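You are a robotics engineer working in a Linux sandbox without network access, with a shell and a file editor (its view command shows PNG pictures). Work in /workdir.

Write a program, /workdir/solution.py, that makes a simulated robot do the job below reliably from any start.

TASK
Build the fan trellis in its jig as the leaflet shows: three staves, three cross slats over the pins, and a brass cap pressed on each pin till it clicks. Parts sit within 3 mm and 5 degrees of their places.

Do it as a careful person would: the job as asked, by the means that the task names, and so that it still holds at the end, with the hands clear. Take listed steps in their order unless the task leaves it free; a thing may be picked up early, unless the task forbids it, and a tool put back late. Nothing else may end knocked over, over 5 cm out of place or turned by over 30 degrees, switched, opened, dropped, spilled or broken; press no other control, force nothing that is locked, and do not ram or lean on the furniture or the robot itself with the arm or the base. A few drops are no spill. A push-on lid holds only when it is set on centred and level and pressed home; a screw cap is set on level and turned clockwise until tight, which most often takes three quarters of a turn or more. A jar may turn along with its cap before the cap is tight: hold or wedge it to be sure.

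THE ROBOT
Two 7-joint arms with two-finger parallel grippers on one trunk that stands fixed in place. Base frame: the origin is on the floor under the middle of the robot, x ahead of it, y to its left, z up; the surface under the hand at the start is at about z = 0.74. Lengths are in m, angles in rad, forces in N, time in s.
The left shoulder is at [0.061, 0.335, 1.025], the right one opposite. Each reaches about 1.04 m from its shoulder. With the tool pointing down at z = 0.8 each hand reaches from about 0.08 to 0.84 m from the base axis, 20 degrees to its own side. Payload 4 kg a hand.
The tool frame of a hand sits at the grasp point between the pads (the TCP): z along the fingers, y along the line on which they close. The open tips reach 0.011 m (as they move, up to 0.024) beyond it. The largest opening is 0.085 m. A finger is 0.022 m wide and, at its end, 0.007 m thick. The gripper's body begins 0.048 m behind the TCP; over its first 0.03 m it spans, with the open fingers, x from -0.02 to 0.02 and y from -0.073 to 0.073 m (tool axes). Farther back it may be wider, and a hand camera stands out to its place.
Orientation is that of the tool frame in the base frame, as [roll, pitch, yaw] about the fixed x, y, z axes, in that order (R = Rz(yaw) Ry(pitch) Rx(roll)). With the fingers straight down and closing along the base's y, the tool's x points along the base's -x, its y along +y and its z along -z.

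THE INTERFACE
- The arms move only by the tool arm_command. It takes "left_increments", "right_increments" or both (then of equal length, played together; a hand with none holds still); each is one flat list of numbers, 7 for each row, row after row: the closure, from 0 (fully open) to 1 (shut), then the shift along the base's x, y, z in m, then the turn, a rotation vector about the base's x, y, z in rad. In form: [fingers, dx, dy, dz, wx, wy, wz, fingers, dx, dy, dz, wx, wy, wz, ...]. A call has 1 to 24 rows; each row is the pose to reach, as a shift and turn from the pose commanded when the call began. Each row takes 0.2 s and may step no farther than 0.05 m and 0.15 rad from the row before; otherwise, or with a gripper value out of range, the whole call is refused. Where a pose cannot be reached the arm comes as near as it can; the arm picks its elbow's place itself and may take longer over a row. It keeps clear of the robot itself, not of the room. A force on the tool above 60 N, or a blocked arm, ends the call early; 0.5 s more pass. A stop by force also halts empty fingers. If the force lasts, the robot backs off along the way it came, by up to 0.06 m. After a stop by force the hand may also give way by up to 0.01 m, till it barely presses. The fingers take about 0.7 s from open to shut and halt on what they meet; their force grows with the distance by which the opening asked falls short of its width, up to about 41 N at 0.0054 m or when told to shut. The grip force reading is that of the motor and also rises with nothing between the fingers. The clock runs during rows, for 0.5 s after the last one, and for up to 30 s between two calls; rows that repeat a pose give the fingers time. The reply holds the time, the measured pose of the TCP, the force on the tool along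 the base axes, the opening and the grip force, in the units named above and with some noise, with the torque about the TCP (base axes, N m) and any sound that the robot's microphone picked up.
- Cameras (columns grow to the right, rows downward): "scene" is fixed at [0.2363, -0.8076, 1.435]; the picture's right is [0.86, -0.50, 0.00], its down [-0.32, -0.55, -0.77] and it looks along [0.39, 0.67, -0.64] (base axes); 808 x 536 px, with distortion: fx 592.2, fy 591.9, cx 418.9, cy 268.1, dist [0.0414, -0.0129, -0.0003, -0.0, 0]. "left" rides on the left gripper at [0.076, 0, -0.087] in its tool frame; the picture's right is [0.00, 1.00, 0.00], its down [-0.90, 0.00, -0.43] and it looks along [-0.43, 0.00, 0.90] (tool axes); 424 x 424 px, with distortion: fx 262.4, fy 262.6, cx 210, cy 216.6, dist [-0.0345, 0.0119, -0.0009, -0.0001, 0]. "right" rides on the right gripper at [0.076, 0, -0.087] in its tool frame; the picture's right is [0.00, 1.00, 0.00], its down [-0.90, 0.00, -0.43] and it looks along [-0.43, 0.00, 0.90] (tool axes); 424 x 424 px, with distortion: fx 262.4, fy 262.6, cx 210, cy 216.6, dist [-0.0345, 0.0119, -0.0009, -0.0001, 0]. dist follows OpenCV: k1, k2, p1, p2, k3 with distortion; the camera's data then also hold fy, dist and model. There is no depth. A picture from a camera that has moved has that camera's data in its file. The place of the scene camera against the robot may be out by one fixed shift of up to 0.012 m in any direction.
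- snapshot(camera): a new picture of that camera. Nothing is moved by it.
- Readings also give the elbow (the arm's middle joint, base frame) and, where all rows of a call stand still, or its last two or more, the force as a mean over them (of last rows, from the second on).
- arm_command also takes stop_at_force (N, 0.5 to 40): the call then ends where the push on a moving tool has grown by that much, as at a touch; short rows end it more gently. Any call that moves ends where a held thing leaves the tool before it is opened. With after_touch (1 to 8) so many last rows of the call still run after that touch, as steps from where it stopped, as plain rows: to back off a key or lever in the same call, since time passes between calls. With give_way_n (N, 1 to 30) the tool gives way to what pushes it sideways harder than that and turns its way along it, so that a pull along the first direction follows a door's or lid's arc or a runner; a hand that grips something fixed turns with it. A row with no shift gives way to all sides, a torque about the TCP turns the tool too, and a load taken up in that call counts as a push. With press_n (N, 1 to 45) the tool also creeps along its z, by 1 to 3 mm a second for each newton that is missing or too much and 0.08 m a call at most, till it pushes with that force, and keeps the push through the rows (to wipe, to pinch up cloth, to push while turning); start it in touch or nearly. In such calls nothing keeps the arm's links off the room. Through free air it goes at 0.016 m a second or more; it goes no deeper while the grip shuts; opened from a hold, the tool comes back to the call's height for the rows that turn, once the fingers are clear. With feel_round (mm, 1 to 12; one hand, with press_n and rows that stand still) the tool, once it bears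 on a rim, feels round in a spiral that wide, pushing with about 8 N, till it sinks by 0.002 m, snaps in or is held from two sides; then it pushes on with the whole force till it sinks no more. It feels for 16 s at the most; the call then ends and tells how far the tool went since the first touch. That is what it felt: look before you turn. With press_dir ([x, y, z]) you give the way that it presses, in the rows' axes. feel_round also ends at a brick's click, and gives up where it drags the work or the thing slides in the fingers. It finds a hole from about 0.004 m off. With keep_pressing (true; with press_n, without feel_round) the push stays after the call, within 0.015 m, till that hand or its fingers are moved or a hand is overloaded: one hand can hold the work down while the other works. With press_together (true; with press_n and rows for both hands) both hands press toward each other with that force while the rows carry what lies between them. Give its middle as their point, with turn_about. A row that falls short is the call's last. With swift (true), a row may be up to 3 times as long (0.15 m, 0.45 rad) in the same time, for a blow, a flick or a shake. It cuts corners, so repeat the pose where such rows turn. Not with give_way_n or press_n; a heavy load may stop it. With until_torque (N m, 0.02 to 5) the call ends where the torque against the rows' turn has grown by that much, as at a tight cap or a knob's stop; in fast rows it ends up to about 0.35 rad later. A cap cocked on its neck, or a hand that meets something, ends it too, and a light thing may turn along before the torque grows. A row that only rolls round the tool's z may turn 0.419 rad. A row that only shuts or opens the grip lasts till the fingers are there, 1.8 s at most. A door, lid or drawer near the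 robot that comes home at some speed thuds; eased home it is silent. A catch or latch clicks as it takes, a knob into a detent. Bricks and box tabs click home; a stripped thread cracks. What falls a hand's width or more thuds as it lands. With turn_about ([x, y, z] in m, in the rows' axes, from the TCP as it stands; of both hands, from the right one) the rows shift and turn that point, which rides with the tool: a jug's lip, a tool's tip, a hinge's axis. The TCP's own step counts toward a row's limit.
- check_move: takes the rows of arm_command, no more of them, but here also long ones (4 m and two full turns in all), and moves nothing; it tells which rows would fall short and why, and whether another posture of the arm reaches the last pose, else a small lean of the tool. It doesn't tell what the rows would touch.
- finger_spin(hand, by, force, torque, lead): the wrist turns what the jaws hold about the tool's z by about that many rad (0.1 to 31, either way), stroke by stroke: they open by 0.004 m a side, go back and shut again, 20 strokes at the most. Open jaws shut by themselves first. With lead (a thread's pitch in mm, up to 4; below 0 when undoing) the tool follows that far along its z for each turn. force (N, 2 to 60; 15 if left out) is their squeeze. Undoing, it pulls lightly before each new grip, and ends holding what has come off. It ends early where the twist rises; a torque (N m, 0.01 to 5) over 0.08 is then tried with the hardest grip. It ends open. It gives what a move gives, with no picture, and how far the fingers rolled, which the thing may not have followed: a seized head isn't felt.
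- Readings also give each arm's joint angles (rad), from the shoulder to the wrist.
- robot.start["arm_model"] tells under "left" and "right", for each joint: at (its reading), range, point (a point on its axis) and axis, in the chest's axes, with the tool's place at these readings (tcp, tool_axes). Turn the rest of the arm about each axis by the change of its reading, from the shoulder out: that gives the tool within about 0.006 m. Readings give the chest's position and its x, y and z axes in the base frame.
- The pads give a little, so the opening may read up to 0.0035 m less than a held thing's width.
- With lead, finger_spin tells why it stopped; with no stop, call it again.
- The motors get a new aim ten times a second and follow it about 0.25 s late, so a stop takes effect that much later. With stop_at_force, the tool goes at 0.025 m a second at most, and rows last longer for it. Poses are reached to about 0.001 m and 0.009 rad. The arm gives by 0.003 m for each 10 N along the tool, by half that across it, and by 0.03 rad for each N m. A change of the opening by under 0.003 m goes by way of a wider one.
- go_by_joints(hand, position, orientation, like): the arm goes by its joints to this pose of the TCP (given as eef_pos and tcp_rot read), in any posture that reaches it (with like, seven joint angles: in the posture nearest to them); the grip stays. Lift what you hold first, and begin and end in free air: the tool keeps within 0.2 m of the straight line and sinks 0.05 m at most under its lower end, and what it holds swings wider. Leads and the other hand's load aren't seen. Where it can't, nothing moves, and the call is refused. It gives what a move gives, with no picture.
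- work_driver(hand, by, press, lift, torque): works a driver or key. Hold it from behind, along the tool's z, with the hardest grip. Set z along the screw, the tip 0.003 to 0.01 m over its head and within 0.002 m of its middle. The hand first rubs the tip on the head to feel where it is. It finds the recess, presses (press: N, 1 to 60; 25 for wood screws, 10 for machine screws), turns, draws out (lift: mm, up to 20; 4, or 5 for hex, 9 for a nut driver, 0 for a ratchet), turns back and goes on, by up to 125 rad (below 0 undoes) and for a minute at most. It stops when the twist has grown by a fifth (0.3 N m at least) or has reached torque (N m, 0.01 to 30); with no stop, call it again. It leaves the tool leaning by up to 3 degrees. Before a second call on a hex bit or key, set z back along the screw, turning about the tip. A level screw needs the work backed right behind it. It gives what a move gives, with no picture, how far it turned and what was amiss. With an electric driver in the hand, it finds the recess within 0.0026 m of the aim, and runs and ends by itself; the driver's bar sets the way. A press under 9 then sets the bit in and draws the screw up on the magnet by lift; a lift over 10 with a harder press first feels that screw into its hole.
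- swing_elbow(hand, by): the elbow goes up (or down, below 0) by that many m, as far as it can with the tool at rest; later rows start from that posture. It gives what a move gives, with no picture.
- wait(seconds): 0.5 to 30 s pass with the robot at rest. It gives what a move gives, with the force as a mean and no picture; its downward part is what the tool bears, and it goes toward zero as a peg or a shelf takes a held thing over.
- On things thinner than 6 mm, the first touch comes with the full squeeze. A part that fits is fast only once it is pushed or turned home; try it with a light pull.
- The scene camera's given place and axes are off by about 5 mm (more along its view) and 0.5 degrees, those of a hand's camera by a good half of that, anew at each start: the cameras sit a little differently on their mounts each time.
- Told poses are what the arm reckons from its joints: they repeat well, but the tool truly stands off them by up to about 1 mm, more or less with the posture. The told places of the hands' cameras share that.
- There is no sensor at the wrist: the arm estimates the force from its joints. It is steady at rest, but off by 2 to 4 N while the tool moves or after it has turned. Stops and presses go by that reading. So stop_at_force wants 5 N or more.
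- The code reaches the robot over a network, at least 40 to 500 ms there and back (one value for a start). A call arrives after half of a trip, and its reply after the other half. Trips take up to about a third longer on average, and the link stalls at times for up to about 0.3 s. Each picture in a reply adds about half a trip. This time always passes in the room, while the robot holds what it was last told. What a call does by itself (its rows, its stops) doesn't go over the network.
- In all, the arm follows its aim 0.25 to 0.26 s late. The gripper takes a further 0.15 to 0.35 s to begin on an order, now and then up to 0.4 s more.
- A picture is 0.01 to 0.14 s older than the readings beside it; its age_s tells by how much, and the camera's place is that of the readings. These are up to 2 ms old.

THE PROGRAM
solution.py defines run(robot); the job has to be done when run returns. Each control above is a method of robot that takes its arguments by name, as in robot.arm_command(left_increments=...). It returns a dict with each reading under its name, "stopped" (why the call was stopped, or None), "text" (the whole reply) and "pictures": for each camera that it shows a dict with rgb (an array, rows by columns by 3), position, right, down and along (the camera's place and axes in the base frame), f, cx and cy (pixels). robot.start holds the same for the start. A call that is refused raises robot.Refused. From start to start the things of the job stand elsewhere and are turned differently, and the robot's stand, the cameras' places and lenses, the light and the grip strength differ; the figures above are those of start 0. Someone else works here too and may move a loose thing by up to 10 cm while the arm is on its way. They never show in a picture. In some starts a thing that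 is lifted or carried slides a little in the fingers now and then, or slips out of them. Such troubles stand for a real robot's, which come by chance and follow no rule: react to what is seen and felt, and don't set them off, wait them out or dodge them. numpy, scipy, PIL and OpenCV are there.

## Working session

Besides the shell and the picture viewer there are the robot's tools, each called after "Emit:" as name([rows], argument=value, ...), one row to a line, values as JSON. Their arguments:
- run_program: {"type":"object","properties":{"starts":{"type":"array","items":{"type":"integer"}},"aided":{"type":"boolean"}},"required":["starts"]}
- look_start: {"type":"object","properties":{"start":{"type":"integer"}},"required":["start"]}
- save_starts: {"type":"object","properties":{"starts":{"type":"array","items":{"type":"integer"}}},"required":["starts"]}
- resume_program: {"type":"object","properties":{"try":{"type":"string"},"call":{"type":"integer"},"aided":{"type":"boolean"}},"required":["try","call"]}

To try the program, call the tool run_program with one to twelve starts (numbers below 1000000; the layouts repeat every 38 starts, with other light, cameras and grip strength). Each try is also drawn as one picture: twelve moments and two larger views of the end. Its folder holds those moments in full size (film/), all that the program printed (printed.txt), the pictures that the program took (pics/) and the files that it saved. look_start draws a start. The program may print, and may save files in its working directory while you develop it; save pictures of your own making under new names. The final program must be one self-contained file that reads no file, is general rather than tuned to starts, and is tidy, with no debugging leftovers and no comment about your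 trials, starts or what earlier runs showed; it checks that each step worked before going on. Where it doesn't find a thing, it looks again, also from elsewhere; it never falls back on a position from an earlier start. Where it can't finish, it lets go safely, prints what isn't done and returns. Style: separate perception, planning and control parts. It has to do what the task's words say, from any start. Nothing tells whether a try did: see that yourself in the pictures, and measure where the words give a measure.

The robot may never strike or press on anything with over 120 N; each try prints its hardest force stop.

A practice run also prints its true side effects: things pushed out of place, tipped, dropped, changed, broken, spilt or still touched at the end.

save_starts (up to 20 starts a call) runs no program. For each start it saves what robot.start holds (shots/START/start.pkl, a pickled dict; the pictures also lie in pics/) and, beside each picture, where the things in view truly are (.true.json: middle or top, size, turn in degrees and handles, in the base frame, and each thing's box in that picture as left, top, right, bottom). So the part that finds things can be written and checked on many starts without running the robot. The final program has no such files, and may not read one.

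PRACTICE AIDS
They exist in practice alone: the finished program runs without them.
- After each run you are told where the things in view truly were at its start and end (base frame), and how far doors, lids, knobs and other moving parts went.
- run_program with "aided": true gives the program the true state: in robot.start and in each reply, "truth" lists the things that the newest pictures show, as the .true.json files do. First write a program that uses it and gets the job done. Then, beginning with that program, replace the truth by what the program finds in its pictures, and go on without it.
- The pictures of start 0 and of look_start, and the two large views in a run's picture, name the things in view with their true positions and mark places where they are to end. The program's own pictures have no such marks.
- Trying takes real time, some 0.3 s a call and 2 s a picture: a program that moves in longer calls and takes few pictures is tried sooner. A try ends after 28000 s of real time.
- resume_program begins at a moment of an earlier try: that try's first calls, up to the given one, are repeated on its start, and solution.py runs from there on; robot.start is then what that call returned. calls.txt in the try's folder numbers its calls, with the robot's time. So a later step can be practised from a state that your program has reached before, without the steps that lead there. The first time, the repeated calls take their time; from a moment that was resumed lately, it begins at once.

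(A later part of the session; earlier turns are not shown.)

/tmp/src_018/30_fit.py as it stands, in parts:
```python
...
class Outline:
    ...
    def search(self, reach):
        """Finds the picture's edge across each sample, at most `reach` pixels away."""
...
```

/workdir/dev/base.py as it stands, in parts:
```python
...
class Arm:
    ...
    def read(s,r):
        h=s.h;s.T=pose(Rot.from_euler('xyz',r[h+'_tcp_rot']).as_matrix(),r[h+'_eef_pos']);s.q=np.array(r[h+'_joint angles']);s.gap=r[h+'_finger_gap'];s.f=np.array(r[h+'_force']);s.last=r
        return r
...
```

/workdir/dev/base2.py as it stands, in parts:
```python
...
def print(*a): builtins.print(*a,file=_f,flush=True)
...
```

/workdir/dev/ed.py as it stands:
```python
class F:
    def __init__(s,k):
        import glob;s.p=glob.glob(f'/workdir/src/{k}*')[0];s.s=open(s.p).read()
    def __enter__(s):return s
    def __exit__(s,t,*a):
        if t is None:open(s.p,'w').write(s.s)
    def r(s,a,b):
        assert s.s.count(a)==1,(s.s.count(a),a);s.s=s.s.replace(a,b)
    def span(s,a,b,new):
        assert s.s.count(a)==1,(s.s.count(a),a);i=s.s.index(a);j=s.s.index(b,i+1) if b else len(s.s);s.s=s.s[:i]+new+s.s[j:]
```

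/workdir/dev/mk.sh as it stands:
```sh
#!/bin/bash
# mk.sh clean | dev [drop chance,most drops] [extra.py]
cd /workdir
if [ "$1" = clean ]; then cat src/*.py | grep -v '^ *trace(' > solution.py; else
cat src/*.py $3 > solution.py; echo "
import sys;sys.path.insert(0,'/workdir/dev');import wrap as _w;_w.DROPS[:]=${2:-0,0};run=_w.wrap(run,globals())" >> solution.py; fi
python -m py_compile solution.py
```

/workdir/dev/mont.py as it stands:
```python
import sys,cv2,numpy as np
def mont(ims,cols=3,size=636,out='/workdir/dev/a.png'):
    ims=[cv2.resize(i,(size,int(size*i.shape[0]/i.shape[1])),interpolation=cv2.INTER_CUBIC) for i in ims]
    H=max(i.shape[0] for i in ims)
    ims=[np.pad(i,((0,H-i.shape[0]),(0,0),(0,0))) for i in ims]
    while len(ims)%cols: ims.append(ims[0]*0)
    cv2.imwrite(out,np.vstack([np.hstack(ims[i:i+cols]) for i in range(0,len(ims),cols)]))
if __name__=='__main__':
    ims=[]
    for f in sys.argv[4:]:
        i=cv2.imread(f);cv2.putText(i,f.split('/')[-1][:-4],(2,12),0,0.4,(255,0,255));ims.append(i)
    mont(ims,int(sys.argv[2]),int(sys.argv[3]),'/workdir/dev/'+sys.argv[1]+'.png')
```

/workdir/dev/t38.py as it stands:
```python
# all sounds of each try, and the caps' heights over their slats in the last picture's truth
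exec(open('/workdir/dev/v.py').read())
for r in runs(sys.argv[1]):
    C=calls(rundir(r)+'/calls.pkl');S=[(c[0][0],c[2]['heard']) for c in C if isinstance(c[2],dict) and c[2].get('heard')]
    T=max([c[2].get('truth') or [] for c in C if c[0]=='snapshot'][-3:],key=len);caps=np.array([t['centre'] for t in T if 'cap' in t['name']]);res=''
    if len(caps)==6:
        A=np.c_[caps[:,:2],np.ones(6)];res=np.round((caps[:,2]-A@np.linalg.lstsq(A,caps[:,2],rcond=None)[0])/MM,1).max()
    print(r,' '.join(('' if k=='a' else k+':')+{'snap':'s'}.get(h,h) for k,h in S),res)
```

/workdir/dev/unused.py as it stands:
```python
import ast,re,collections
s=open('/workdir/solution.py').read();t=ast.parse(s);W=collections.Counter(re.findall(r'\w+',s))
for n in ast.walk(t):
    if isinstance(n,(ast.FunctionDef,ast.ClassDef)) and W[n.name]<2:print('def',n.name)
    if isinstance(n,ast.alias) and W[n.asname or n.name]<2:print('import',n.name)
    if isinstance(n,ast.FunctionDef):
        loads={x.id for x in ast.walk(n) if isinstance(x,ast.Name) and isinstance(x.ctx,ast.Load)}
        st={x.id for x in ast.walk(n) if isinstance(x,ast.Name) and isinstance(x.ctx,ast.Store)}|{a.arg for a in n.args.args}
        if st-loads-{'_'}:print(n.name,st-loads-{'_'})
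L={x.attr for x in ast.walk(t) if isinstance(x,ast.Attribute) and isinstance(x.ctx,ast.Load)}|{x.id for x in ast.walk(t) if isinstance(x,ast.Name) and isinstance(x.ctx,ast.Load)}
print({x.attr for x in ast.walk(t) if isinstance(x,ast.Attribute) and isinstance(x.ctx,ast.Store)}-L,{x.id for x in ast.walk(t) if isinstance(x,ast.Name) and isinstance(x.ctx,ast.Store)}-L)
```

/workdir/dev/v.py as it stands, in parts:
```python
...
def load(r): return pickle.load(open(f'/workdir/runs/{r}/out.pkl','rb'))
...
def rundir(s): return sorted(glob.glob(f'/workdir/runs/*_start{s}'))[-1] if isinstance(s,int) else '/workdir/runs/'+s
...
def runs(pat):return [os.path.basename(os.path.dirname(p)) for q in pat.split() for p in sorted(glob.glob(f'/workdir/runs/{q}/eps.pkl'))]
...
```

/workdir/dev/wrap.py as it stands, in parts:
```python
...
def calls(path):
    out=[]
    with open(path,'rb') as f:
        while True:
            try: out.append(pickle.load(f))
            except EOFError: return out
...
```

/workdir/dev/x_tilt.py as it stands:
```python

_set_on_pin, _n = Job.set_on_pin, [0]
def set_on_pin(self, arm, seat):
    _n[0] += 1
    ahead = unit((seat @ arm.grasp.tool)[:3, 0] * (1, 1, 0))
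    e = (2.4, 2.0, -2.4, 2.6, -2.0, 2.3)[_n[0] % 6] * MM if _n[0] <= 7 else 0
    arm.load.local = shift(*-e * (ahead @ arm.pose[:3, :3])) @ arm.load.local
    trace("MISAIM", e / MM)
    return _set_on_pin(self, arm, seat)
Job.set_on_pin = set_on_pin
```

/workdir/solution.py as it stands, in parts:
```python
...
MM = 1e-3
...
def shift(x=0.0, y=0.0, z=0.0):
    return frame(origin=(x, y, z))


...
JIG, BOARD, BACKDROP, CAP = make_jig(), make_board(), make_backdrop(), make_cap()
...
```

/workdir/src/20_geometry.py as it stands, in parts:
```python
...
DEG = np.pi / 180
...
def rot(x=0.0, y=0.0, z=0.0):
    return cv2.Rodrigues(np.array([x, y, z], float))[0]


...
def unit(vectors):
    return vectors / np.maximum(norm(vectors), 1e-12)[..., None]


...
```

Emit:
run_program(starts=[203,165,162,170], aided=true)

```text
start 203: the program ran to its end; ended at 795 s after 442 calls; force stops 0; side effects: none; picture: runs/032_start203/film.png
truly, at the start (base frame, m): white trellis jig middle [0.729, 0.024, 0.759], turned -99.0 degrees; pinned stave middle [0.71, 0.265, 0.764], turned 0.0 degrees; pinned stave middle [0.71, 0.385, 0.764], turned 0.0 degrees; notched stave middle [0.71, 0.325, 0.757], turned 0.0 degrees; short cross slat middle [0.753, -0.19, 0.761], turned -90.0 degrees; medium cross slat middle [0.753, -0.245, 0.761], turned -90.0 degrees; long cross slat middle [0.753, -0.3, 0.761], turned -90.0 degrees; brass dome cap middle [0.706, -0.365, 0.756], turned 165.0 degrees; brass dome cap middle [0.489, -0.121, 0.747], turned -57.0 degrees; brass dome cap middle [0.577, -0.352, 0.756], turned 32.0 degrees; brass dome cap middle [0.679, -0.333, 0.756], turned -61.0 degrees; brass dome cap middle [0.522, -0.114, 0.747], turned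 -85.0 degrees; brass dome cap middle [0.623, -0.248, 0.756], turned 140.0 degrees
truly, at the end (base frame, m): white trellis jig middle [0.729, 0.024, 0.759], turned -99.0 degrees; pinned stave middle [0.785, 0.018, 0.776], turned -85.0 degrees; pinned stave middle [0.674, 0.036, 0.776], turned -113.0 degrees; notched stave middle [0.729, 0.022, 0.769], turned -99.0 degrees; short cross slat middle [0.736, 0.065, 0.777], turned -99.0 degrees; medium cross slat middle [0.723, -0.011, 0.777], turned -99.0 degrees; long cross slat middle [0.711, -0.088, 0.777], turned -99.0 degrees; brass dome cap middle [0.796, -0.102, 0.789], turned 163.0 degrees; brass dome cap middle [0.782, 0.058, 0.789], turned -47.0 degrees; brass dome cap middle [0.627, -0.074, 0.789], turned 43.0 degrees; brass dome cap middle [0.789, -0.022, 0.789], turned 13.0 degrees; brass dome cap middle [0.69, 0.073, 0.789], turned -91.0 degrees; brass dome cap middle [0.659, -0.001, 0.789], turned 149.0 degrees; trellis kit board middle [0.71, 0.04, 0.748], turned -90.0 degrees; trellis leaflet middle [0.998, -0.092, 0.873], turned -90.0 degrees
[442] The trellis is built, and all six caps have clicked home.

start 165: the program ran to its end; ended at 838 s after 443 calls; force stops 0; side effects: none; picture: runs/032_start165/film.png
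truly, at the start (base frame, m): white trellis jig middle [0.729, 0.024, 0.759], turned -99.0 degrees; pinned stave middle [0.71, 0.265, 0.764], turned 0.0 degrees; pinned stave middle [0.71, 0.385, 0.764], turned 0.0 degrees; notched stave middle [0.71, 0.325, 0.757], turned 0.0 degrees; short cross slat middle [0.753, -0.19, 0.761], turned -90.0 degrees; medium cross slat middle [0.753, -0.245, 0.761], turned -90.0 degrees; long cross slat middle [0.753, -0.3, 0.761], turned -90.0 degrees; brass dome cap middle [0.706, -0.365, 0.756], turned 165.0 degrees; brass dome cap middle [0.489, -0.121, 0.747], turned -57.0 degrees; brass dome cap middle [0.577, -0.352, 0.756], turned 32.0 degrees; brass dome cap middle [0.679, -0.333, 0.756], turned -61.0 degrees; brass dome cap middle [0.522, -0.114, 0.747], turned -85.0 degrees; brass dome cap middle [0.623, -0.248, 0.756], turned 140.0 degrees; trellis kit board middle [0.71, 0.04, 0.748], turned -90.0 degrees
truly, at the end (base frame, m): white trellis jig middle [0.73, 0.024, 0.759], turned -99.0 degrees; pinned stave middle [0.786, 0.019, 0.776], turned -85.0 degrees; pinned stave middle [0.675, 0.036, 0.776], turned -113.0 degrees; notched stave middle [0.729, 0.023, 0.769], turned -99.0 degrees; short cross slat middle [0.736, 0.066, 0.777], turned -99.0 degrees; medium cross slat middle [0.724, -0.01, 0.777], turned -99.0 degrees; long cross slat middle [0.712, -0.087, 0.777], turned -99.0 degrees; brass dome cap middle [0.797, -0.101, 0.789], turned 161.0 degrees; brass dome cap middle [0.659, -0.001, 0.789], turned -44.0 degrees; brass dome cap middle [0.628, -0.075, 0.789], turned 50.0 degrees; brass dome cap middle [0.789, -0.021, 0.789], turned 6.0 degrees; brass dome cap middle [0.69, 0.073, 0.789], turned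 -69.0 degrees; brass dome cap middle [0.782, 0.058, 0.789], turned 163.0 degrees; trellis kit board middle [0.71, 0.04, 0.748], turned -90.0 degrees; trellis leaflet middle [0.998, -0.092, 0.873], turned -90.0 degrees
[443] The trellis is built, and all six caps have clicked home.

start 162: the program ran to its end; ended at 1061 s after 513 calls; force stops 0; side effects: none; picture: runs/032_start162/film.png
truly, at the start (base frame, m): white trellis jig middle [0.675, 0.09, 0.759], turned -90.0 degrees; pinned stave middle [0.71, 0.315, 0.764], turned 0.0 degrees; pinned stave middle [0.71, 0.435, 0.764], turned 0.0 degrees; notched stave middle [0.71, 0.375, 0.757], turned 0.0 degrees; short cross slat middle [0.753, -0.14, 0.761], turned -90.0 degrees; medium cross slat middle [0.753, -0.195, 0.761], turned -90.0 degrees; long cross slat middle [0.753, -0.25, 0.761], turned -90.0 degrees; brass dome cap middle [0.499, -0.093, 0.747], turned 175.0 degrees; brass dome cap middle [0.842, 0.084, 0.756], turned -94.0 degrees; brass dome cap middle [0.809, -0.106, 0.756], turned -41.0 degrees; brass dome cap middle [0.524, 0.08, 0.747], turned 90.0 degrees; brass dome cap middle [0.762, -0.284, 0.756], turned 134.0 degrees; brass dome cap middle [0.686, -0.36, 0.747], turned 115.0 degrees; trellis kit board middle [0.71, 0.09, 0.748], turned -90.0 degrees
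truly, at the end (base frame, m): white trellis jig middle [0.676, 0.091, 0.759], turned -90.0 degrees; pinned stave middle [0.732, 0.094, 0.776], turned -76.0 degrees; pinned stave middle [0.62, 0.093, 0.776], turned -104.0 degrees; notched stave middle [0.676, 0.089, 0.769], turned -90.0 degrees; short cross slat middle [0.676, 0.132, 0.777], turned -90.0 degrees; medium cross slat middle [0.676, 0.055, 0.777], turned -90.0 degrees; long cross slat middle [0.677, -0.022, 0.777], turned -90.0 degrees; brass dome cap middle [0.591, -0.023, 0.789], turned 172.0 degrees; brass dome cap middle [0.722, 0.132, 0.789], turned -88.0 degrees; brass dome cap middle [0.61, 0.055, 0.789], turned -29.0 degrees; brass dome cap middle [0.63, 0.132, 0.789], turned 75.0 degrees; brass dome cap middle [0.742, 0.055, 0.789], turned 151.0 degrees; brass dome cap middle [0.762, -0.023, 0.789], turned 99.0 degrees; trellis kit board middle [0.71, 0.09, 0.748], turned -90.0 degrees
[55] notched stave: the notched stave is no longer in the fingers
[56] notched stave: the left arm was stopped: stopped in row 1 (left hand): the held thing left the tool; the commanded pose is now the measured one
[99] left pinned stave: the left arm was stopped: stopped in row 12 (left hand): the held thing left the tool; the commanded pose is now the measured one
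[332] right cap of the medium slat: the cap has been moved
[513] The trellis is built, and all six caps have clicked home.

start 170: the program ran to its end; ended at 1184 s after 611 calls; force stops 0; side effects: none; picture: runs/032_start170/film.png
truly, at the start (base frame, m): white trellis jig middle [0.665, 0.027, 0.759], turned 87.0 degrees; pinned stave middle [0.71, 0.265, 0.764], turned 0.0 degrees; pinned stave middle [0.71, 0.385, 0.764], turned 0.0 degrees; notched stave middle [0.692, 0.342, 0.757], turned -3.0 degrees; short cross slat middle [0.753, -0.19, 0.761], turned -90.0 degrees; medium cross slat middle [0.753, -0.245, 0.761], turned -90.0 degrees; long cross slat middle [0.753, -0.3, 0.761], turned -90.0 degrees; brass dome cap middle [0.484, -0.277, 0.747], turned -81.0 degrees; brass dome cap middle [0.821, -0.357, 0.756], turned 33.0 degrees; brass dome cap middle [0.659, -0.389, 0.747], turned 86.0 degrees; brass dome cap middle [0.533, -0.221, 0.747], turned -81.0 degrees; brass dome cap middle [0.83, -0.399, 0.747], turned 148.0 degrees; brass dome cap middle [0.617, -0.39, 0.747], turned -128.0 degrees; trellis kit board middle [0.71, 0.04, 0.748], turned -90.0 degrees
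truly, at the end (base frame, m): white trellis jig middle [0.666, 0.028, 0.759], turned 87.0 degrees; pinned stave middle [0.609, 0.029, 0.776], turned 101.0 degrees; pinned stave middle [0.722, 0.023, 0.776], turned 73.0 degrees; notched stave middle [0.666, 0.03, 0.769], turned 87.0 degrees; short cross slat middle [0.664, -0.013, 0.777], turned -94.0 degrees; medium cross slat middle [0.667, 0.065, 0.777], turned -93.0 degrees; long cross slat middle [0.67, 0.143, 0.777], turned -93.0 degrees; brass dome cap middle [0.71, -0.015, 0.789], turned -147.0 degrees; brass dome cap middle [0.733, 0.061, 0.789], turned 70.0 degrees; brass dome cap middle [0.586, 0.146, 0.789], turned -3.0 degrees; brass dome cap middle [0.617, -0.011, 0.789], turned -133.0 degrees; brass dome cap middle [0.756, 0.138, 0.789], turned -118.0 degrees; brass dome cap middle [0.601, 0.068, 0.789], turned -146.0 degrees; trellis kit board middle [0.71, 0.04, 0.748], turned -90.0 degrees
[164] medium slat: the right arm was stopped: stopped in row 7 (right hand): the held thing left the tool; the commanded pose is now the measured one
[499] right cap of the long slat: the right arm was stopped: stopped in row 20 (right hand): the held thing left the tool; the commanded pose is now the measured one
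[539] right cap of the long slat: the right arm was stopped: stopped in row 11 (right hand): the held thing left the tool; the commanded pose is now the measured one
[611] The trellis is built, and all six caps have clicked home.
```

```bash
cd /workdir; python dev/t38.py '032_*'; for r in 203 165 162 170; do echo == $r; grep -E 'MISAIM|entered|press|BUILT.*cap|sits.*' runs/032_start$r/log.txt | awk '/MISAIM/{f=1} f' | cut -d']' -f2- | cut -c1-70 | tr '\n' ';' | sed 's/MISAIM/\n/g'; echo; done
```

```text
032_start162 s s s s s s -0.0
032_start165 s s s s s s 0.0
032_start170 s s s s s s 0.0
032_start203 s s s s s s -0.0
== 203
 
 2.00; entered [-0.2 0.3 0.4]; press [0.5 -0.8 -3.7] [1.7 -1.3 11.5] [-2.3 1.0 12.8] 1; BUILT right cap of the short slat; 
 -2.40; entered [0.4 -0.6 -1.0]; press [1.1 -0.1 -2.4] [3.4 -0.5 12.2] [-1.2 -0.4 12.0] 1; BUILT left cap of the short slat; 
 2.60; entered [0.4 -0.2 3.4]; entered [1.1 0.2 3.0]; entered [0.2 -0.2 0.4]; press [0.9 0.8 -2.7] [2.3 1.8 9.4] [0.0 -1.7 13.0] 1; BUILT right cap of the medium slat; 
 -2.00; entered [0.1 0.1 0.6]; press [1.0 0.3 -2.8] [3.3 1.0 12.8] [-1.3 1.6 12.7] 1; BUILT left cap of the medium slat; 
 2.30; entered [0.8 0.8 2.3]; entered [-0.7 0.2 0.2]; press [0.6 0.2 -3.4] [1.4 1.1 8.7] [-1.1 0.2 12.0] 1; BUILT right cap of the long slat; 
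 2.40; entered [-0.0 0.7 0.6]; press [0.8 0.1 -3.0] [1.9 1.1 12.5] [-1.9 -0.4 13.0] 1; BUILT left cap of the long slat;
== 165
 
 2.00; entered [-0.2 -0.2 0.8]; press [0.5 -0.2 -1.9] [0.7 -0.3 11.0] [-6.2 3.0 14.1] 1; BUILT right cap of the short slat; 
 -2.40; entered [0.2 -1.1 0.1]; press [0.7 -0.7 -1.6] [1.9 -1.9 13.0] [-3.7 0.7 12.3] 1; BUILT left cap of the short slat; 
 2.60; entered [0.6 -0.0 3.2]; entered [0.3 -0.3 3.1]; entered [-0.2 -0.2 -0.0]; press [0.6 -0.8 -3.2] [1.5 -1.7 11.7] [-3.2 0.9 15.0] 1; BUILT right cap of the medium slat; 
 -2.00; entered [0.3 -0.2 0.4]; press [1.2 0.4 -1.5] [2.9 0.1 13.0] [-1.0 -0.9 13.0] 1; BUILT left cap of the medium slat; 
 2.30; entered [0.7 0.7 4.1]; entered [0.8 0.3 4.4]; entered [-0.5 -0.0 0.3]; press [0.7 0.1 -2.4] [1.3 0.0 10.0] [-3.3 -1.0 13.2] 1; BUILT right cap of the long slat; 
 2.40; entered [0.5 -0.2 3.3]; entered [0.7 0.2 3.2]; entered [-0.2 -0.2 0.7]; press [1.1 -0.1 -2.6] [1.9 -0.1 12.3] [-2.5 -0.8 13.3] 1; BUILT left cap of the long slat;
== 162
 
 2.00; entered [0.3 0.2 2.5]; entered [0.2 0.1 2.5]; entered [0.4 -0.1 0.7]; press [0.2 0.0 -1.3] [1.2 -0.5 10.5] [-2.3 2.1 15.1] 1; BUILT right cap of the short slat; 
 -2.40; entered [0.4 0.5 0.2]; press [0.4 -0.7 -1.4] [0.9 -0.9 11.3] [-4.5 0.9 12.5] 1; BUILT left cap of the short slat; 
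 2.60; entered [-0.0 -0.3 2.4]; entered [0.1 0.3 2.7]; entered [0.1 -0.3 0.9]; press [0.8 -0.3 -1.4] [1.3 -0.2 10.5] [-4.0 -4.6 13.7] 1; BUILT right cap of the medium slat; 
 -2.00; entered [0.1 -0.5 0.6]; press [0.5 0.4 -1.3] [1.5 0.8 13.8] [-3.6 -1.5 14.6] 1; BUILT left cap of the medium slat; 
 2.30; entered [-0.3 0.1 3.3]; entered [0.2 -0.5 3.0]; entered [-0.2 -0.5 0.5]; press [0.1 -0.4 -1.7] [1.1 -0.5 10.4] [-5.2 -3.4 15.4] 1; BUILT right cap of the long slat; 
 2.40; entered [-0.8 -0.4 0.4]; press [0.2 0.2 -1.7] [1.1 0.5 12.9] [-3.8 -2.5 14.3] 1; BUILT left cap of the long slat;
== 170
 
 2.00; entered [0.7 0.7 2.9]; entered [0.8 -0.3 2.8]; entered [-0.8 -0.5 -0.5]; press [1.0 0.0 -2.2] [1.4 0.3 8.9] [-0.5 -2.2 13.2] 1; BUILT left cap of the short slat; 
 -2.40; entered [0.2 0.6 1.0]; press [0.4 -0.1 -1.8] [1.0 0.6 11.0] [-0.7 -3.4 11.5] 1; BUILT right cap of the short slat; 
 2.60; entered [0.5 1.0 3.6]; entered [0.1 0.6 3.4]; entered [0.1 0.1 0.3]; press [0.4 0.5 -1.1] [1.2 1.6 10.7] [-2.9 -2.3 13.5] 1; BUILT left cap of the medium slat; 
 -2.00; entered [0.1 0.1 1.1]; press [0.6 0.0 -2.5] [1.8 0.2 12.5] [-2.6 -1.4 12.8] 1; BUILT right cap of the medium slat; 
 2.30; entered [0.4 0.5 3.4]; entered [-0.1 0.0 0.9]; press [0.5 0.6 -1.8] [1.7 1.1 10.6] [-1.9 -3.3 13.0] 1; BUILT left cap of the long slat; 
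 2.40; entered [-0.9 -0.3 1.4]; press [0.7 0.1 -3.0] [1.7 0.2 15.2] [-3.4 -2.9 14.5] 1; BUILT right cap of the long slat;
```

```bash
cd /workdir; sed -i 's/(2.4, 2.0, -2.4, 2.6, -2.0, 2.3)/(-3.9, -2.8, 1.7, -3.2, -3.5, 1.4)/' dev/x_tilt.py; dev/mk.sh dev 0,0 dev/x_tilt.py
```

```text
(no output)
```

Emit:
run_program(starts=[203,163,166,172], aided=true)

```text
start 203: the program ran to its end; ended at 1024 s after 587 calls; force stops 0; side effects: none; picture: runs/033_start203/film.png
truly, at the start (base frame, m): white trellis jig middle [0.729, 0.024, 0.759], turned -99.0 degrees; pinned stave middle [0.71, 0.265, 0.764], turned 0.0 degrees; pinned stave middle [0.71, 0.385, 0.764], turned 0.0 degrees; notched stave middle [0.71, 0.325, 0.757], turned 0.0 degrees; short cross slat middle [0.753, -0.19, 0.761], turned -90.0 degrees; medium cross slat middle [0.753, -0.245, 0.761], turned -90.0 degrees; long cross slat middle [0.753, -0.3, 0.761], turned -90.0 degrees; brass dome cap middle [0.706, -0.365, 0.756], turned 165.0 degrees; brass dome cap middle [0.489, -0.121, 0.747], turned -57.0 degrees; brass dome cap middle [0.577, -0.352, 0.756], turned 32.0 degrees; brass dome cap middle [0.679, -0.333, 0.756], turned -61.0 degrees; brass dome cap middle [0.522, -0.114, 0.747], turned -85.0 degrees; brass dome cap middle [0.623, -0.248, 0.756], turned 140.0 degrees
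truly, at the end (base frame, m): white trellis jig middle [0.73, 0.024, 0.759], turned -99.0 degrees; pinned stave middle [0.786, 0.018, 0.776], turned -85.0 degrees; pinned stave middle [0.675, 0.036, 0.776], turned -113.0 degrees; notched stave middle [0.73, 0.022, 0.769], turned -99.0 degrees; short cross slat middle [0.737, 0.064, 0.777], turned -99.0 degrees; medium cross slat middle [0.725, -0.011, 0.777], turned -100.0 degrees; long cross slat middle [0.713, -0.088, 0.777], turned -99.0 degrees; brass dome cap middle [0.797, -0.101, 0.789], turned 166.0 degrees; brass dome cap middle [0.783, 0.058, 0.789], turned -61.0 degrees; brass dome cap middle [0.628, -0.075, 0.789], turned 44.0 degrees; brass dome cap middle [0.79, -0.022, 0.789], turned 21.0 degrees; brass dome cap middle [0.691, 0.073, 0.789], turned -93.0 degrees; brass dome cap middle [0.66, -0.001, 0.789], turned 147.0 degrees; trellis kit board middle [0.71, 0.04, 0.748], turned -90.0 degrees; trellis leaflet middle [0.998, -0.092, 0.873], turned -90.0 degrees
[77] left pinned stave: the left arm was stopped: stopped in row 7 (left hand): the held thing left the tool; the commanded pose is now the measured one
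[495] left cap of the long slat: the cap is not where it was
[587] The trellis is built, and all six caps have clicked home.

start 163: the program ran to its end; ended at 860 s after 454 calls; force stops 0; side effects: none; picture: runs/033_start163/film.png
truly, at the start (base frame, m): white trellis jig middle [0.625, 0.04, 0.759], turned -90.0 degrees; pinned stave middle [0.66, 0.265, 0.764], turned 0.0 degrees; pinned stave middle [0.687, 0.342, 0.764], turned 169.0 degrees; notched stave middle [0.628, 0.435, 0.757], turned 178.0 degrees; short cross slat middle [0.703, -0.19, 0.761], turned -90.0 degrees; medium cross slat middle [0.703, -0.245, 0.761], turned -90.0 degrees; long cross slat middle [0.703, -0.3, 0.761], turned -90.0 degrees; brass dome cap middle [0.769, -0.08, 0.756], turned -158.0 degrees; brass dome cap middle [0.451, -0.233, 0.747], turned 129.0 degrees; brass dome cap middle [0.572, -0.156, 0.756], turned 52.0 degrees; brass dome cap middle [0.422, -0.344, 0.747], turned 37.0 degrees; brass dome cap middle [0.612, -0.395, 0.747], turned 71.0 degrees; brass dome cap middle [0.554, -0.398, 0.747], turned 138.0 degrees; trellis kit board middle [0.66, 0.04, 0.748], turned -90.0 degrees
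truly, at the end (base frame, m): white trellis jig middle [0.626, 0.041, 0.759], turned -90.0 degrees; pinned stave middle [0.682, 0.044, 0.776], turned -76.0 degrees; pinned stave middle [0.57, 0.044, 0.776], turned -104.0 degrees; notched stave middle [0.626, 0.039, 0.769], turned -90.0 degrees; short cross slat middle [0.625, 0.083, 0.777], turned -90.0 degrees; medium cross slat middle [0.626, 0.006, 0.777], turned -90.0 degrees; long cross slat middle [0.626, -0.072, 0.777], turned -90.0 degrees; brass dome cap middle [0.672, 0.083, 0.789], turned -115.0 degrees; brass dome cap middle [0.56, 0.005, 0.789], turned 138.0 degrees; brass dome cap middle [0.579, 0.083, 0.789], turned 26.0 degrees; brass dome cap middle [0.541, -0.073, 0.789], turned 66.0 degrees; brass dome cap middle [0.692, 0.005, 0.789], turned -11.0 degrees; brass dome cap middle [0.711, -0.073, 0.789], turned -110.0 degrees; trellis kit board middle [0.66, 0.04, 0.748], turned -90.0 degrees
[454] The trellis is built, and all six caps have clicked home.

start 166: the program ran to its end; ended at 816 s after 445 calls; force stops 0; side effects: none; picture: runs/033_start166/film.png
truly, at the start (base frame, m): white trellis jig middle [0.653, -0.055, 0.759], turned -90.0 degrees; pinned stave middle [0.71, 0.165, 0.764], turned 0.0 degrees; pinned stave middle [0.764, 0.267, 0.764], turned 1.0 degrees; notched stave middle [0.655, 0.316, 0.757], turned -6.0 degrees; short cross slat middle [0.753, -0.29, 0.761], turned -90.0 degrees; medium cross slat middle [0.753, -0.345, 0.761], turned -90.0 degrees; long cross slat middle [0.753, -0.4, 0.761], turned -90.0 degrees; brass dome cap middle [0.488, -0.368, 0.747], turned -127.0 degrees; brass dome cap middle [0.632, -0.297, 0.756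], turned 120.0 degrees; brass dome cap middle [0.818, -0.153, 0.756], turned 58.0 degrees; brass dome cap middle [0.44, -0.324, 0.747], turned 118.0 degrees; brass dome cap middle [0.674, -0.518, 0.747], turned 4.0 degrees; brass dome cap middle [0.6, -0.489, 0.747], turned -86.0 degrees; trellis kit board middle [0.71, -0.06, 0.748], turned -90.0 degrees
truly, at the end (base frame, m): white trellis jig middle [0.654, -0.055, 0.759], turned -90.0 degrees; pinned stave middle [0.71, -0.052, 0.776], turned -75.0 degrees; pinned stave middle [0.598, -0.052, 0.776], turned -104.0 degrees; notched stave middle [0.654, -0.057, 0.769], turned -90.0 degrees; short cross slat middle [0.654, -0.013, 0.777], turned -90.0 degrees; medium cross slat middle [0.655, -0.091, 0.777], turned -90.0 degrees; long cross slat middle [0.656, -0.169, 0.777], turned -90.0 degrees; brass dome cap middle [0.72, -0.091, 0.789], turned 177.0 degrees; brass dome cap middle [0.7, -0.013, 0.789], turned 23.0 degrees; brass dome cap middle [0.607, -0.013, 0.789], turned 88.0 degrees; brass dome cap middle [0.588, -0.091, 0.789], turned 143.0 degrees; brass dome cap middle [0.74, -0.168, 0.789], turned 22.0 degrees; brass dome cap middle [0.57, -0.169, 0.789], turned 86.0 degrees; trellis kit board middle [0.71, -0.06, 0.748], turned -90.0 degrees
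[230] left cap of the short slat: the cap has been moved
[445] The trellis is built, and all six caps have clicked home.

start 172: the program ran to its end; ended at 969 s after 464 calls; force stops 0; side effects: none; picture: runs/033_start172/film.png
truly, at the start (base frame, m): white trellis jig middle [0.657, 0.009, 0.759], turned 89.0 degrees; pinned stave middle [0.575, 0.243, 0.764], turned -5.0 degrees; pinned stave middle [0.601, 0.444, 0.764], turned 145.0 degrees; notched stave middle [0.66, 0.325, 0.757], turned 0.0 degrees; short cross slat middle [0.703, -0.19, 0.761], turned -90.0 degrees; medium cross slat middle [0.703, -0.245, 0.761], turned -90.0 degrees; long cross slat middle [0.703, -0.3, 0.761], turned -90.0 degrees; brass dome cap middle [0.486, -0.056, 0.747], turned -53.0 degrees; brass dome cap middle [0.472, -0.361, 0.747], turned 14.0 degrees; brass dome cap middle [0.659, -0.344, 0.756], turned 115.0 degrees; brass dome cap middle [0.448, -0.085, 0.747], turned -165.0 degrees; brass dome cap middle [0.736, -0.353, 0.756], turned -44.0 degrees; brass dome cap middle [0.438, -0.256, 0.747], turned -154.0 degrees; trellis kit board middle [0.66, 0.04, 0.748], turned -90.0 degrees
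truly, at the end (base frame, m): white trellis jig middle [0.657, 0.01, 0.759], turned 89.0 degrees; pinned stave middle [0.601, 0.008, 0.776], turned 103.0 degrees; pinned stave middle [0.714, 0.007, 0.776], turned 75.0 degrees; notched stave middle [0.658, 0.012, 0.769], turned 89.0 degrees; short cross slat middle [0.656, -0.031, 0.777], turned -91.0 degrees; medium cross slat middle [0.658, 0.047, 0.777], turned -91.0 degrees; long cross slat middle [0.659, 0.125, 0.777], turned -91.0 degrees; brass dome cap middle [0.61, -0.031, 0.789], turned -43.0 degrees; brass dome cap middle [0.574, 0.125, 0.789], turned 82.0 degrees; brass dome cap middle [0.724, 0.046, 0.789], turned 77.0 degrees; brass dome cap middle [0.704, -0.032, 0.789], turned -117.0 degrees; brass dome cap middle [0.744, 0.123, 0.789], turned -25.0 degrees; brass dome cap middle [0.592, 0.047, 0.789], turned -130.0 degrees; trellis kit board middle [0.66, 0.04, 0.748], turned -90.0 degrees; trellis leaflet middle [0.946, -0.107, 0.873], turned -89.0 degrees
[464] The trellis is built, and all six caps have clicked home.
```

```bash
cd /workdir; python dev/t38.py '033_*'; for r in 203 163 166 172; do echo == $r; grep -E 'MISAIM|entered|press|BUILT.*cap|sits.*' runs/033_start$r/log.txt | awk '/MISAIM/{f=1} f' | cut -d']' -f2- | cut -c1-70 | tr '\n' ';' | sed 's/MISAIM/\n/g'; echo; done
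```

```text
033_start163 s s s s s s 0.0
033_start166 s s s s s s -0.0
033_start172 s s s s s s -0.0
033_start203 s s s s s s -0.0
== 203
 
 -2.80; entered [0.8 0.1 -0.1]; press [0.6 -0.3 -3.3] [2.2 -0.3 8.6] [-0.1 1.4 11.4] 1; BUILT right cap of the short slat; 
 1.70; entered [0.9 -0.4 3.0]; entered [1.0 -0.2 3.1]; entered [-0.4 0.3 0.0]; press [0.6 0.0 -2.4] [2.7 0.1 15.7] [-3.2 2.3 12.4] 1; BUILT left cap of the short slat; 
 -3.20; entered [0.4 0.7 1.1]; press [1.1 1.4 -3.7] [5.4 5.4 29.0] [-6.9 -3.8 35.2] 0; sits [-0.3 -0.4 1.5] [0.8 -2.7 99.1]; press [0.3 0.5 -4.9] [1.1 1.7 10.1] [-0.6 1.1 13.0] 1; BUILT right cap of the medium slat; 
 -3.50; entered [-0.0 1.2 2.9]; entered [0.7 0.6 2.9]; entered [0.6 0.9 0.8]; press [1.0 0.1 -2.3] [5.4 0.9 30.4] [-4.4 -3.8 30.3] 0; sits [-0.3 -0.6 2.3] [2.6 -3.5 99.1]; press [0.6 0.0 -5.6] [2.2 -0.3 12.4] [-1.5 -2.2 11.2] 1; BUILT left cap of the medium slat; 
 1.40; entered [-1.0 -0.1 -0.0]; press [0.5 0.3 -3.9] [1.3 0.7 8.3] [-0.4 0.1 12.3] 1; BUILT right cap of the long slat; 
 -3.90; entered [-0.3 0.0 2.5]; entered [0.7 -0.5 2.7]; entered [-0.1 -0.2 2.7]; entered [0.6 0.2 2.7]; entered [0.3 0.6 2.8]; 
 -2.80; entered [0.2 0.2 0.9]; press [0.7 0.4 -2.6] [2.4 1.0 12.5] [-4.3 -2.8 14.1] 1; BUILT left cap of the long slat;
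== 163
 
 -2.80; entered [0.5 -0.1 0.6]; press [0.7 0.8 -1.7] [2.1 1.2 10.9] [-0.5 -1.2 14.1] 1; BUILT right cap of the short slat; 
 1.70; entered [0.5 -0.2 2.0]; press [1.0 0.4 -2.0] [2.5 1.8 13.8] [-3.7 -2.3 15.5] 1; BUILT left cap of the short slat; 
 -3.20; entered [0.8 0.9 2.0]; press [1.1 0.9 -4.3] [6.0 4.7 26.0] [-3.3 -2.5 35.7] 0; sits [-0.6 -0.2 0.6] [-0.2 -2.2 89.9]; press [0.4 -0.5 -5.6] [1.5 -2.1 9.4] [-0.5 0.7 13.9] 1; BUILT right cap of the medium slat; 
 -3.50; entered [0.1 -1.0 1.1]; press [1.6 -0.1 -3.6] [8.1 -0.9 29.3] [-4.0 -7.1 36.1] 0; sits [-0.0 -0.5 2.2] [-2.3 1.1 89.9]; press [0.4 -0.1 -5.5] [1.1 -0.7 9.5] [-1.5 0.5 12.5] 1; BUILT left cap of the medium slat; 
 1.40; entered [0.9 0.1 3.7]; entered [-0.5 -0.0 3.6]; entered [0.6 -0.5 0.0]; press [0.1 0.2 -1.8] [1.2 -0.1 10.3] [-2.5 -3.0 16.0] 1; BUILT right cap of the long slat; 
 -3.90; entered [0.0 0.2 2.6]; entered [0.2 -0.2 0.8]; press [0.3 0.5 -1.4] [1.3 1.1 13.6] [-3.2 -1.4 12.4] 1; BUILT left cap of the long slat;
== 166
 
 -2.80; entered [0.5 1.4 -0.7]; press [0.1 0.8 -1.5] [1.0 1.8 10.3] [-3.5 -1.0 14.8] 1; BUILT right cap of the short slat; 
 1.70; entered [0.1 0.3 0.1]; press [0.1 0.6 -1.5] [0.3 1.5 10.3] [-4.2 -3.0 13.6] 1; BUILT left cap of the short slat; 
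 -3.20; entered [0.9 0.6 1.1]; press [0.7 0.3 -1.5] [2.1 0.6 10.7] [-2.4 -2.9 14.7] 1; BUILT right cap of the medium slat; 
 -3.50; entered [0.5 0.4 2.9]; entered [0.3 -0.1 0.6]; press [0.2 0.4 -1.6] [0.7 0.7 11.1] [-3.2 -0.5 13.9] 1; BUILT left cap of the medium slat; 
 1.40; entered [-0.2 -0.8 0.6]; press [0.8 0.3 -1.8] [1.5 0.1 10.1] [-2.2 -0.4 16.2] 1; BUILT right cap of the long slat; 
 -3.90; entered [0.1 0.3 3.0]; entered [0.2 -0.5 0.3]; press [0.6 0.3 -1.4] [2.3 1.0 13.3] [-2.9 0.4 16.0] 1; BUILT left cap of the long slat;
== 172
 
 -2.80; entered [0.8 0.6 4.0]; entered [0.3 -0.1 0.2]; press [1.1 0.3 -3.7] [2.0 0.8 8.3] [-1.6 -0.1 11.0] 1; BUILT left cap of the short slat; 
 1.70; entered [-0.1 -0.5 0.8]; press [0.8 -0.3 -3.0] [2.5 -0.5 11.8] [-2.0 -1.4 13.3] 1; BUILT right cap of the short slat; 
 -3.20; entered [0.4 0.0 3.1]; entered [0.3 -0.1 0.8]; press [0.9 0.3 -4.0] [1.6 0.2 10.9] [-3.8 -3.7 14.4] 1; BUILT left cap of the medium slat; 
 -3.50; entered [-0.0 -0.1 2.5]; entered [-0.1 0.0 0.6]; press [0.9 0.0 -2.8] [1.9 -0.0 12.1] [-2.8 -3.1 12.5] 1; BUILT right cap of the medium slat; 
 1.40; entered [-0.3 0.5 0.5]; press [0.6 -0.5 -3.7] [1.6 -0.4 7.9] [-1.4 -0.3 11.7] 1; BUILT left cap of the long slat; 
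 -3.90; entered [0.3 0.2 3.2]; entered [0.6 0.1 3.1]; entered [0.2 0.4 1.3]; press [1.1 0.4 -2.0] [2.9 0.9 13.3] [-0.2 -2.2 12.0] 1; BUILT right cap of the long slat;
```

```bash
cd /workdir; cat > dev/t41.py <<'E'
exec(open('/workdir/dev/v.py').read())
import re
R=[]
for r in runs('020_* 021_* 022_* 025_* 027_* 032_* 033_*'):
    C=calls(rundir(r)+'/calls.pkl');L=open(rundir(r)+'/log.txt').read().split('\n')
    for i,l in enumerate(L):
        m=re.match(r'\[(\d+) .*\] load \S+ \S+ \[(.*?)\] <cap e\[(.*?)\]',l)
        if not m:continue
        n=int(m[1]);o=np.array(m[2].split(),float);e=np.array(m[3].split(),float)
        p=re.search(r'pin \S+ \S+ \[(.*?)\]',L[i+1]);j=re.search(r'<jig e\[(.*?)\]',L[i-1])
        k=[re.search(r'<cap e\[(.*?)\]',x) for x in L[i-6:i] if 'accept' in x]
        if not p or not j or not k or not k[-1]:continue
        h=C[n][1]['camera'];A=Rotation.from_euler('xyz',C[n-1][2][h+'_tcp_rot']).as_matrix();ah=unit(A[:,0]*(1,1,0))
        yaw=[t['yaw'] for t in C[n][2]['truth'] if 'jig' in t['name']]
        if not yaw:continue
        R.append([o[0],e@ah,e[2],np.array(j[1].split(),float)@ah,(rot(z=yaw[0]*DEG)@np.array(p[1].split(),float))@ah,np.array(k[-1][1].split(),float)@ah,np.arcsin(A[2,0])/DEG])
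R=np.array(R);print(len(R),'ingrip x, load err ahead, load err z, jig err ahead, pin corr ahead, pick err ahead, lean');print(R.mean(0),R.std(0))
for a,b in((-40,-4),(-4,4),(4,13),(13,40)):s=(R[:,-1]>a)&(R[:,-1]<b);print(s.sum(),R[s].mean(0))
E
python dev/t41.py 2>&1 | tail
```

```text
228 ingrip x, load err ahead, load err z, jig err ahead, pin corr ahead, pick err ahead, lean
[-0.43 -0.46  0.06 -0.11 -0.07 -0.03  7.49] [0.63 0.62 0.55 0.51 0.32 0.6  9.26]
9 [ -0.26  -0.72   0.54  -0.1    0.    -0.11 -13.24]
97 [-0.56 -0.62  0.03 -0.12 -0.02 -0.06  0.55]
61 [-0.37 -0.35  0.04 -0.1  -0.05 -0.04  9.15]
61 [-0.3  -0.28  0.05 -0.1  -0.18  0.05 19.92]
```

```bash
cd /workdir; dev/lg 033_start203 485 530 200 | head; python - <<'E'
exec(open('/workdir/dev/ed.py').read())
with F('40') as f:
    f.r('''        load.local = held.pose
''','''        # Between the fingers, the shiny cap's outline shows it a little too far from the camera.
        load.local = shift(x=0.5 * MM * (load.shape is CAP)) @ held.pose
''')
E
dev/mk.sh clean; python dev/unused.py; awk 'length>120' solution.py; cp solution.py dev/clean_034.py
```

```text
[487 860s] BUILT right cap of the long slat
[495 879s] accept cap 0.0483 0.0275 83.1 <cap NONE [707.4 -378.8 758.9]>
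[495 879s] SAY left cap of the long slat: the cap is not where it was
[524 921s] survey <board [710.1 39.5 748.9] t0> <jig e[0.3 -0.1 -0.7] t0/0> <notched e[-0.6 -1.5 0.3] t0/0> <pinned e[0.6 -1.8 -0.2] t0/0> <pinned e[0.4 -0.9 -0.3] t0/0> <long e[0.8 -1.3 -0.0] t0/0> <
def __str__
parking {'self'}
set() {'GREY', '_'}
```

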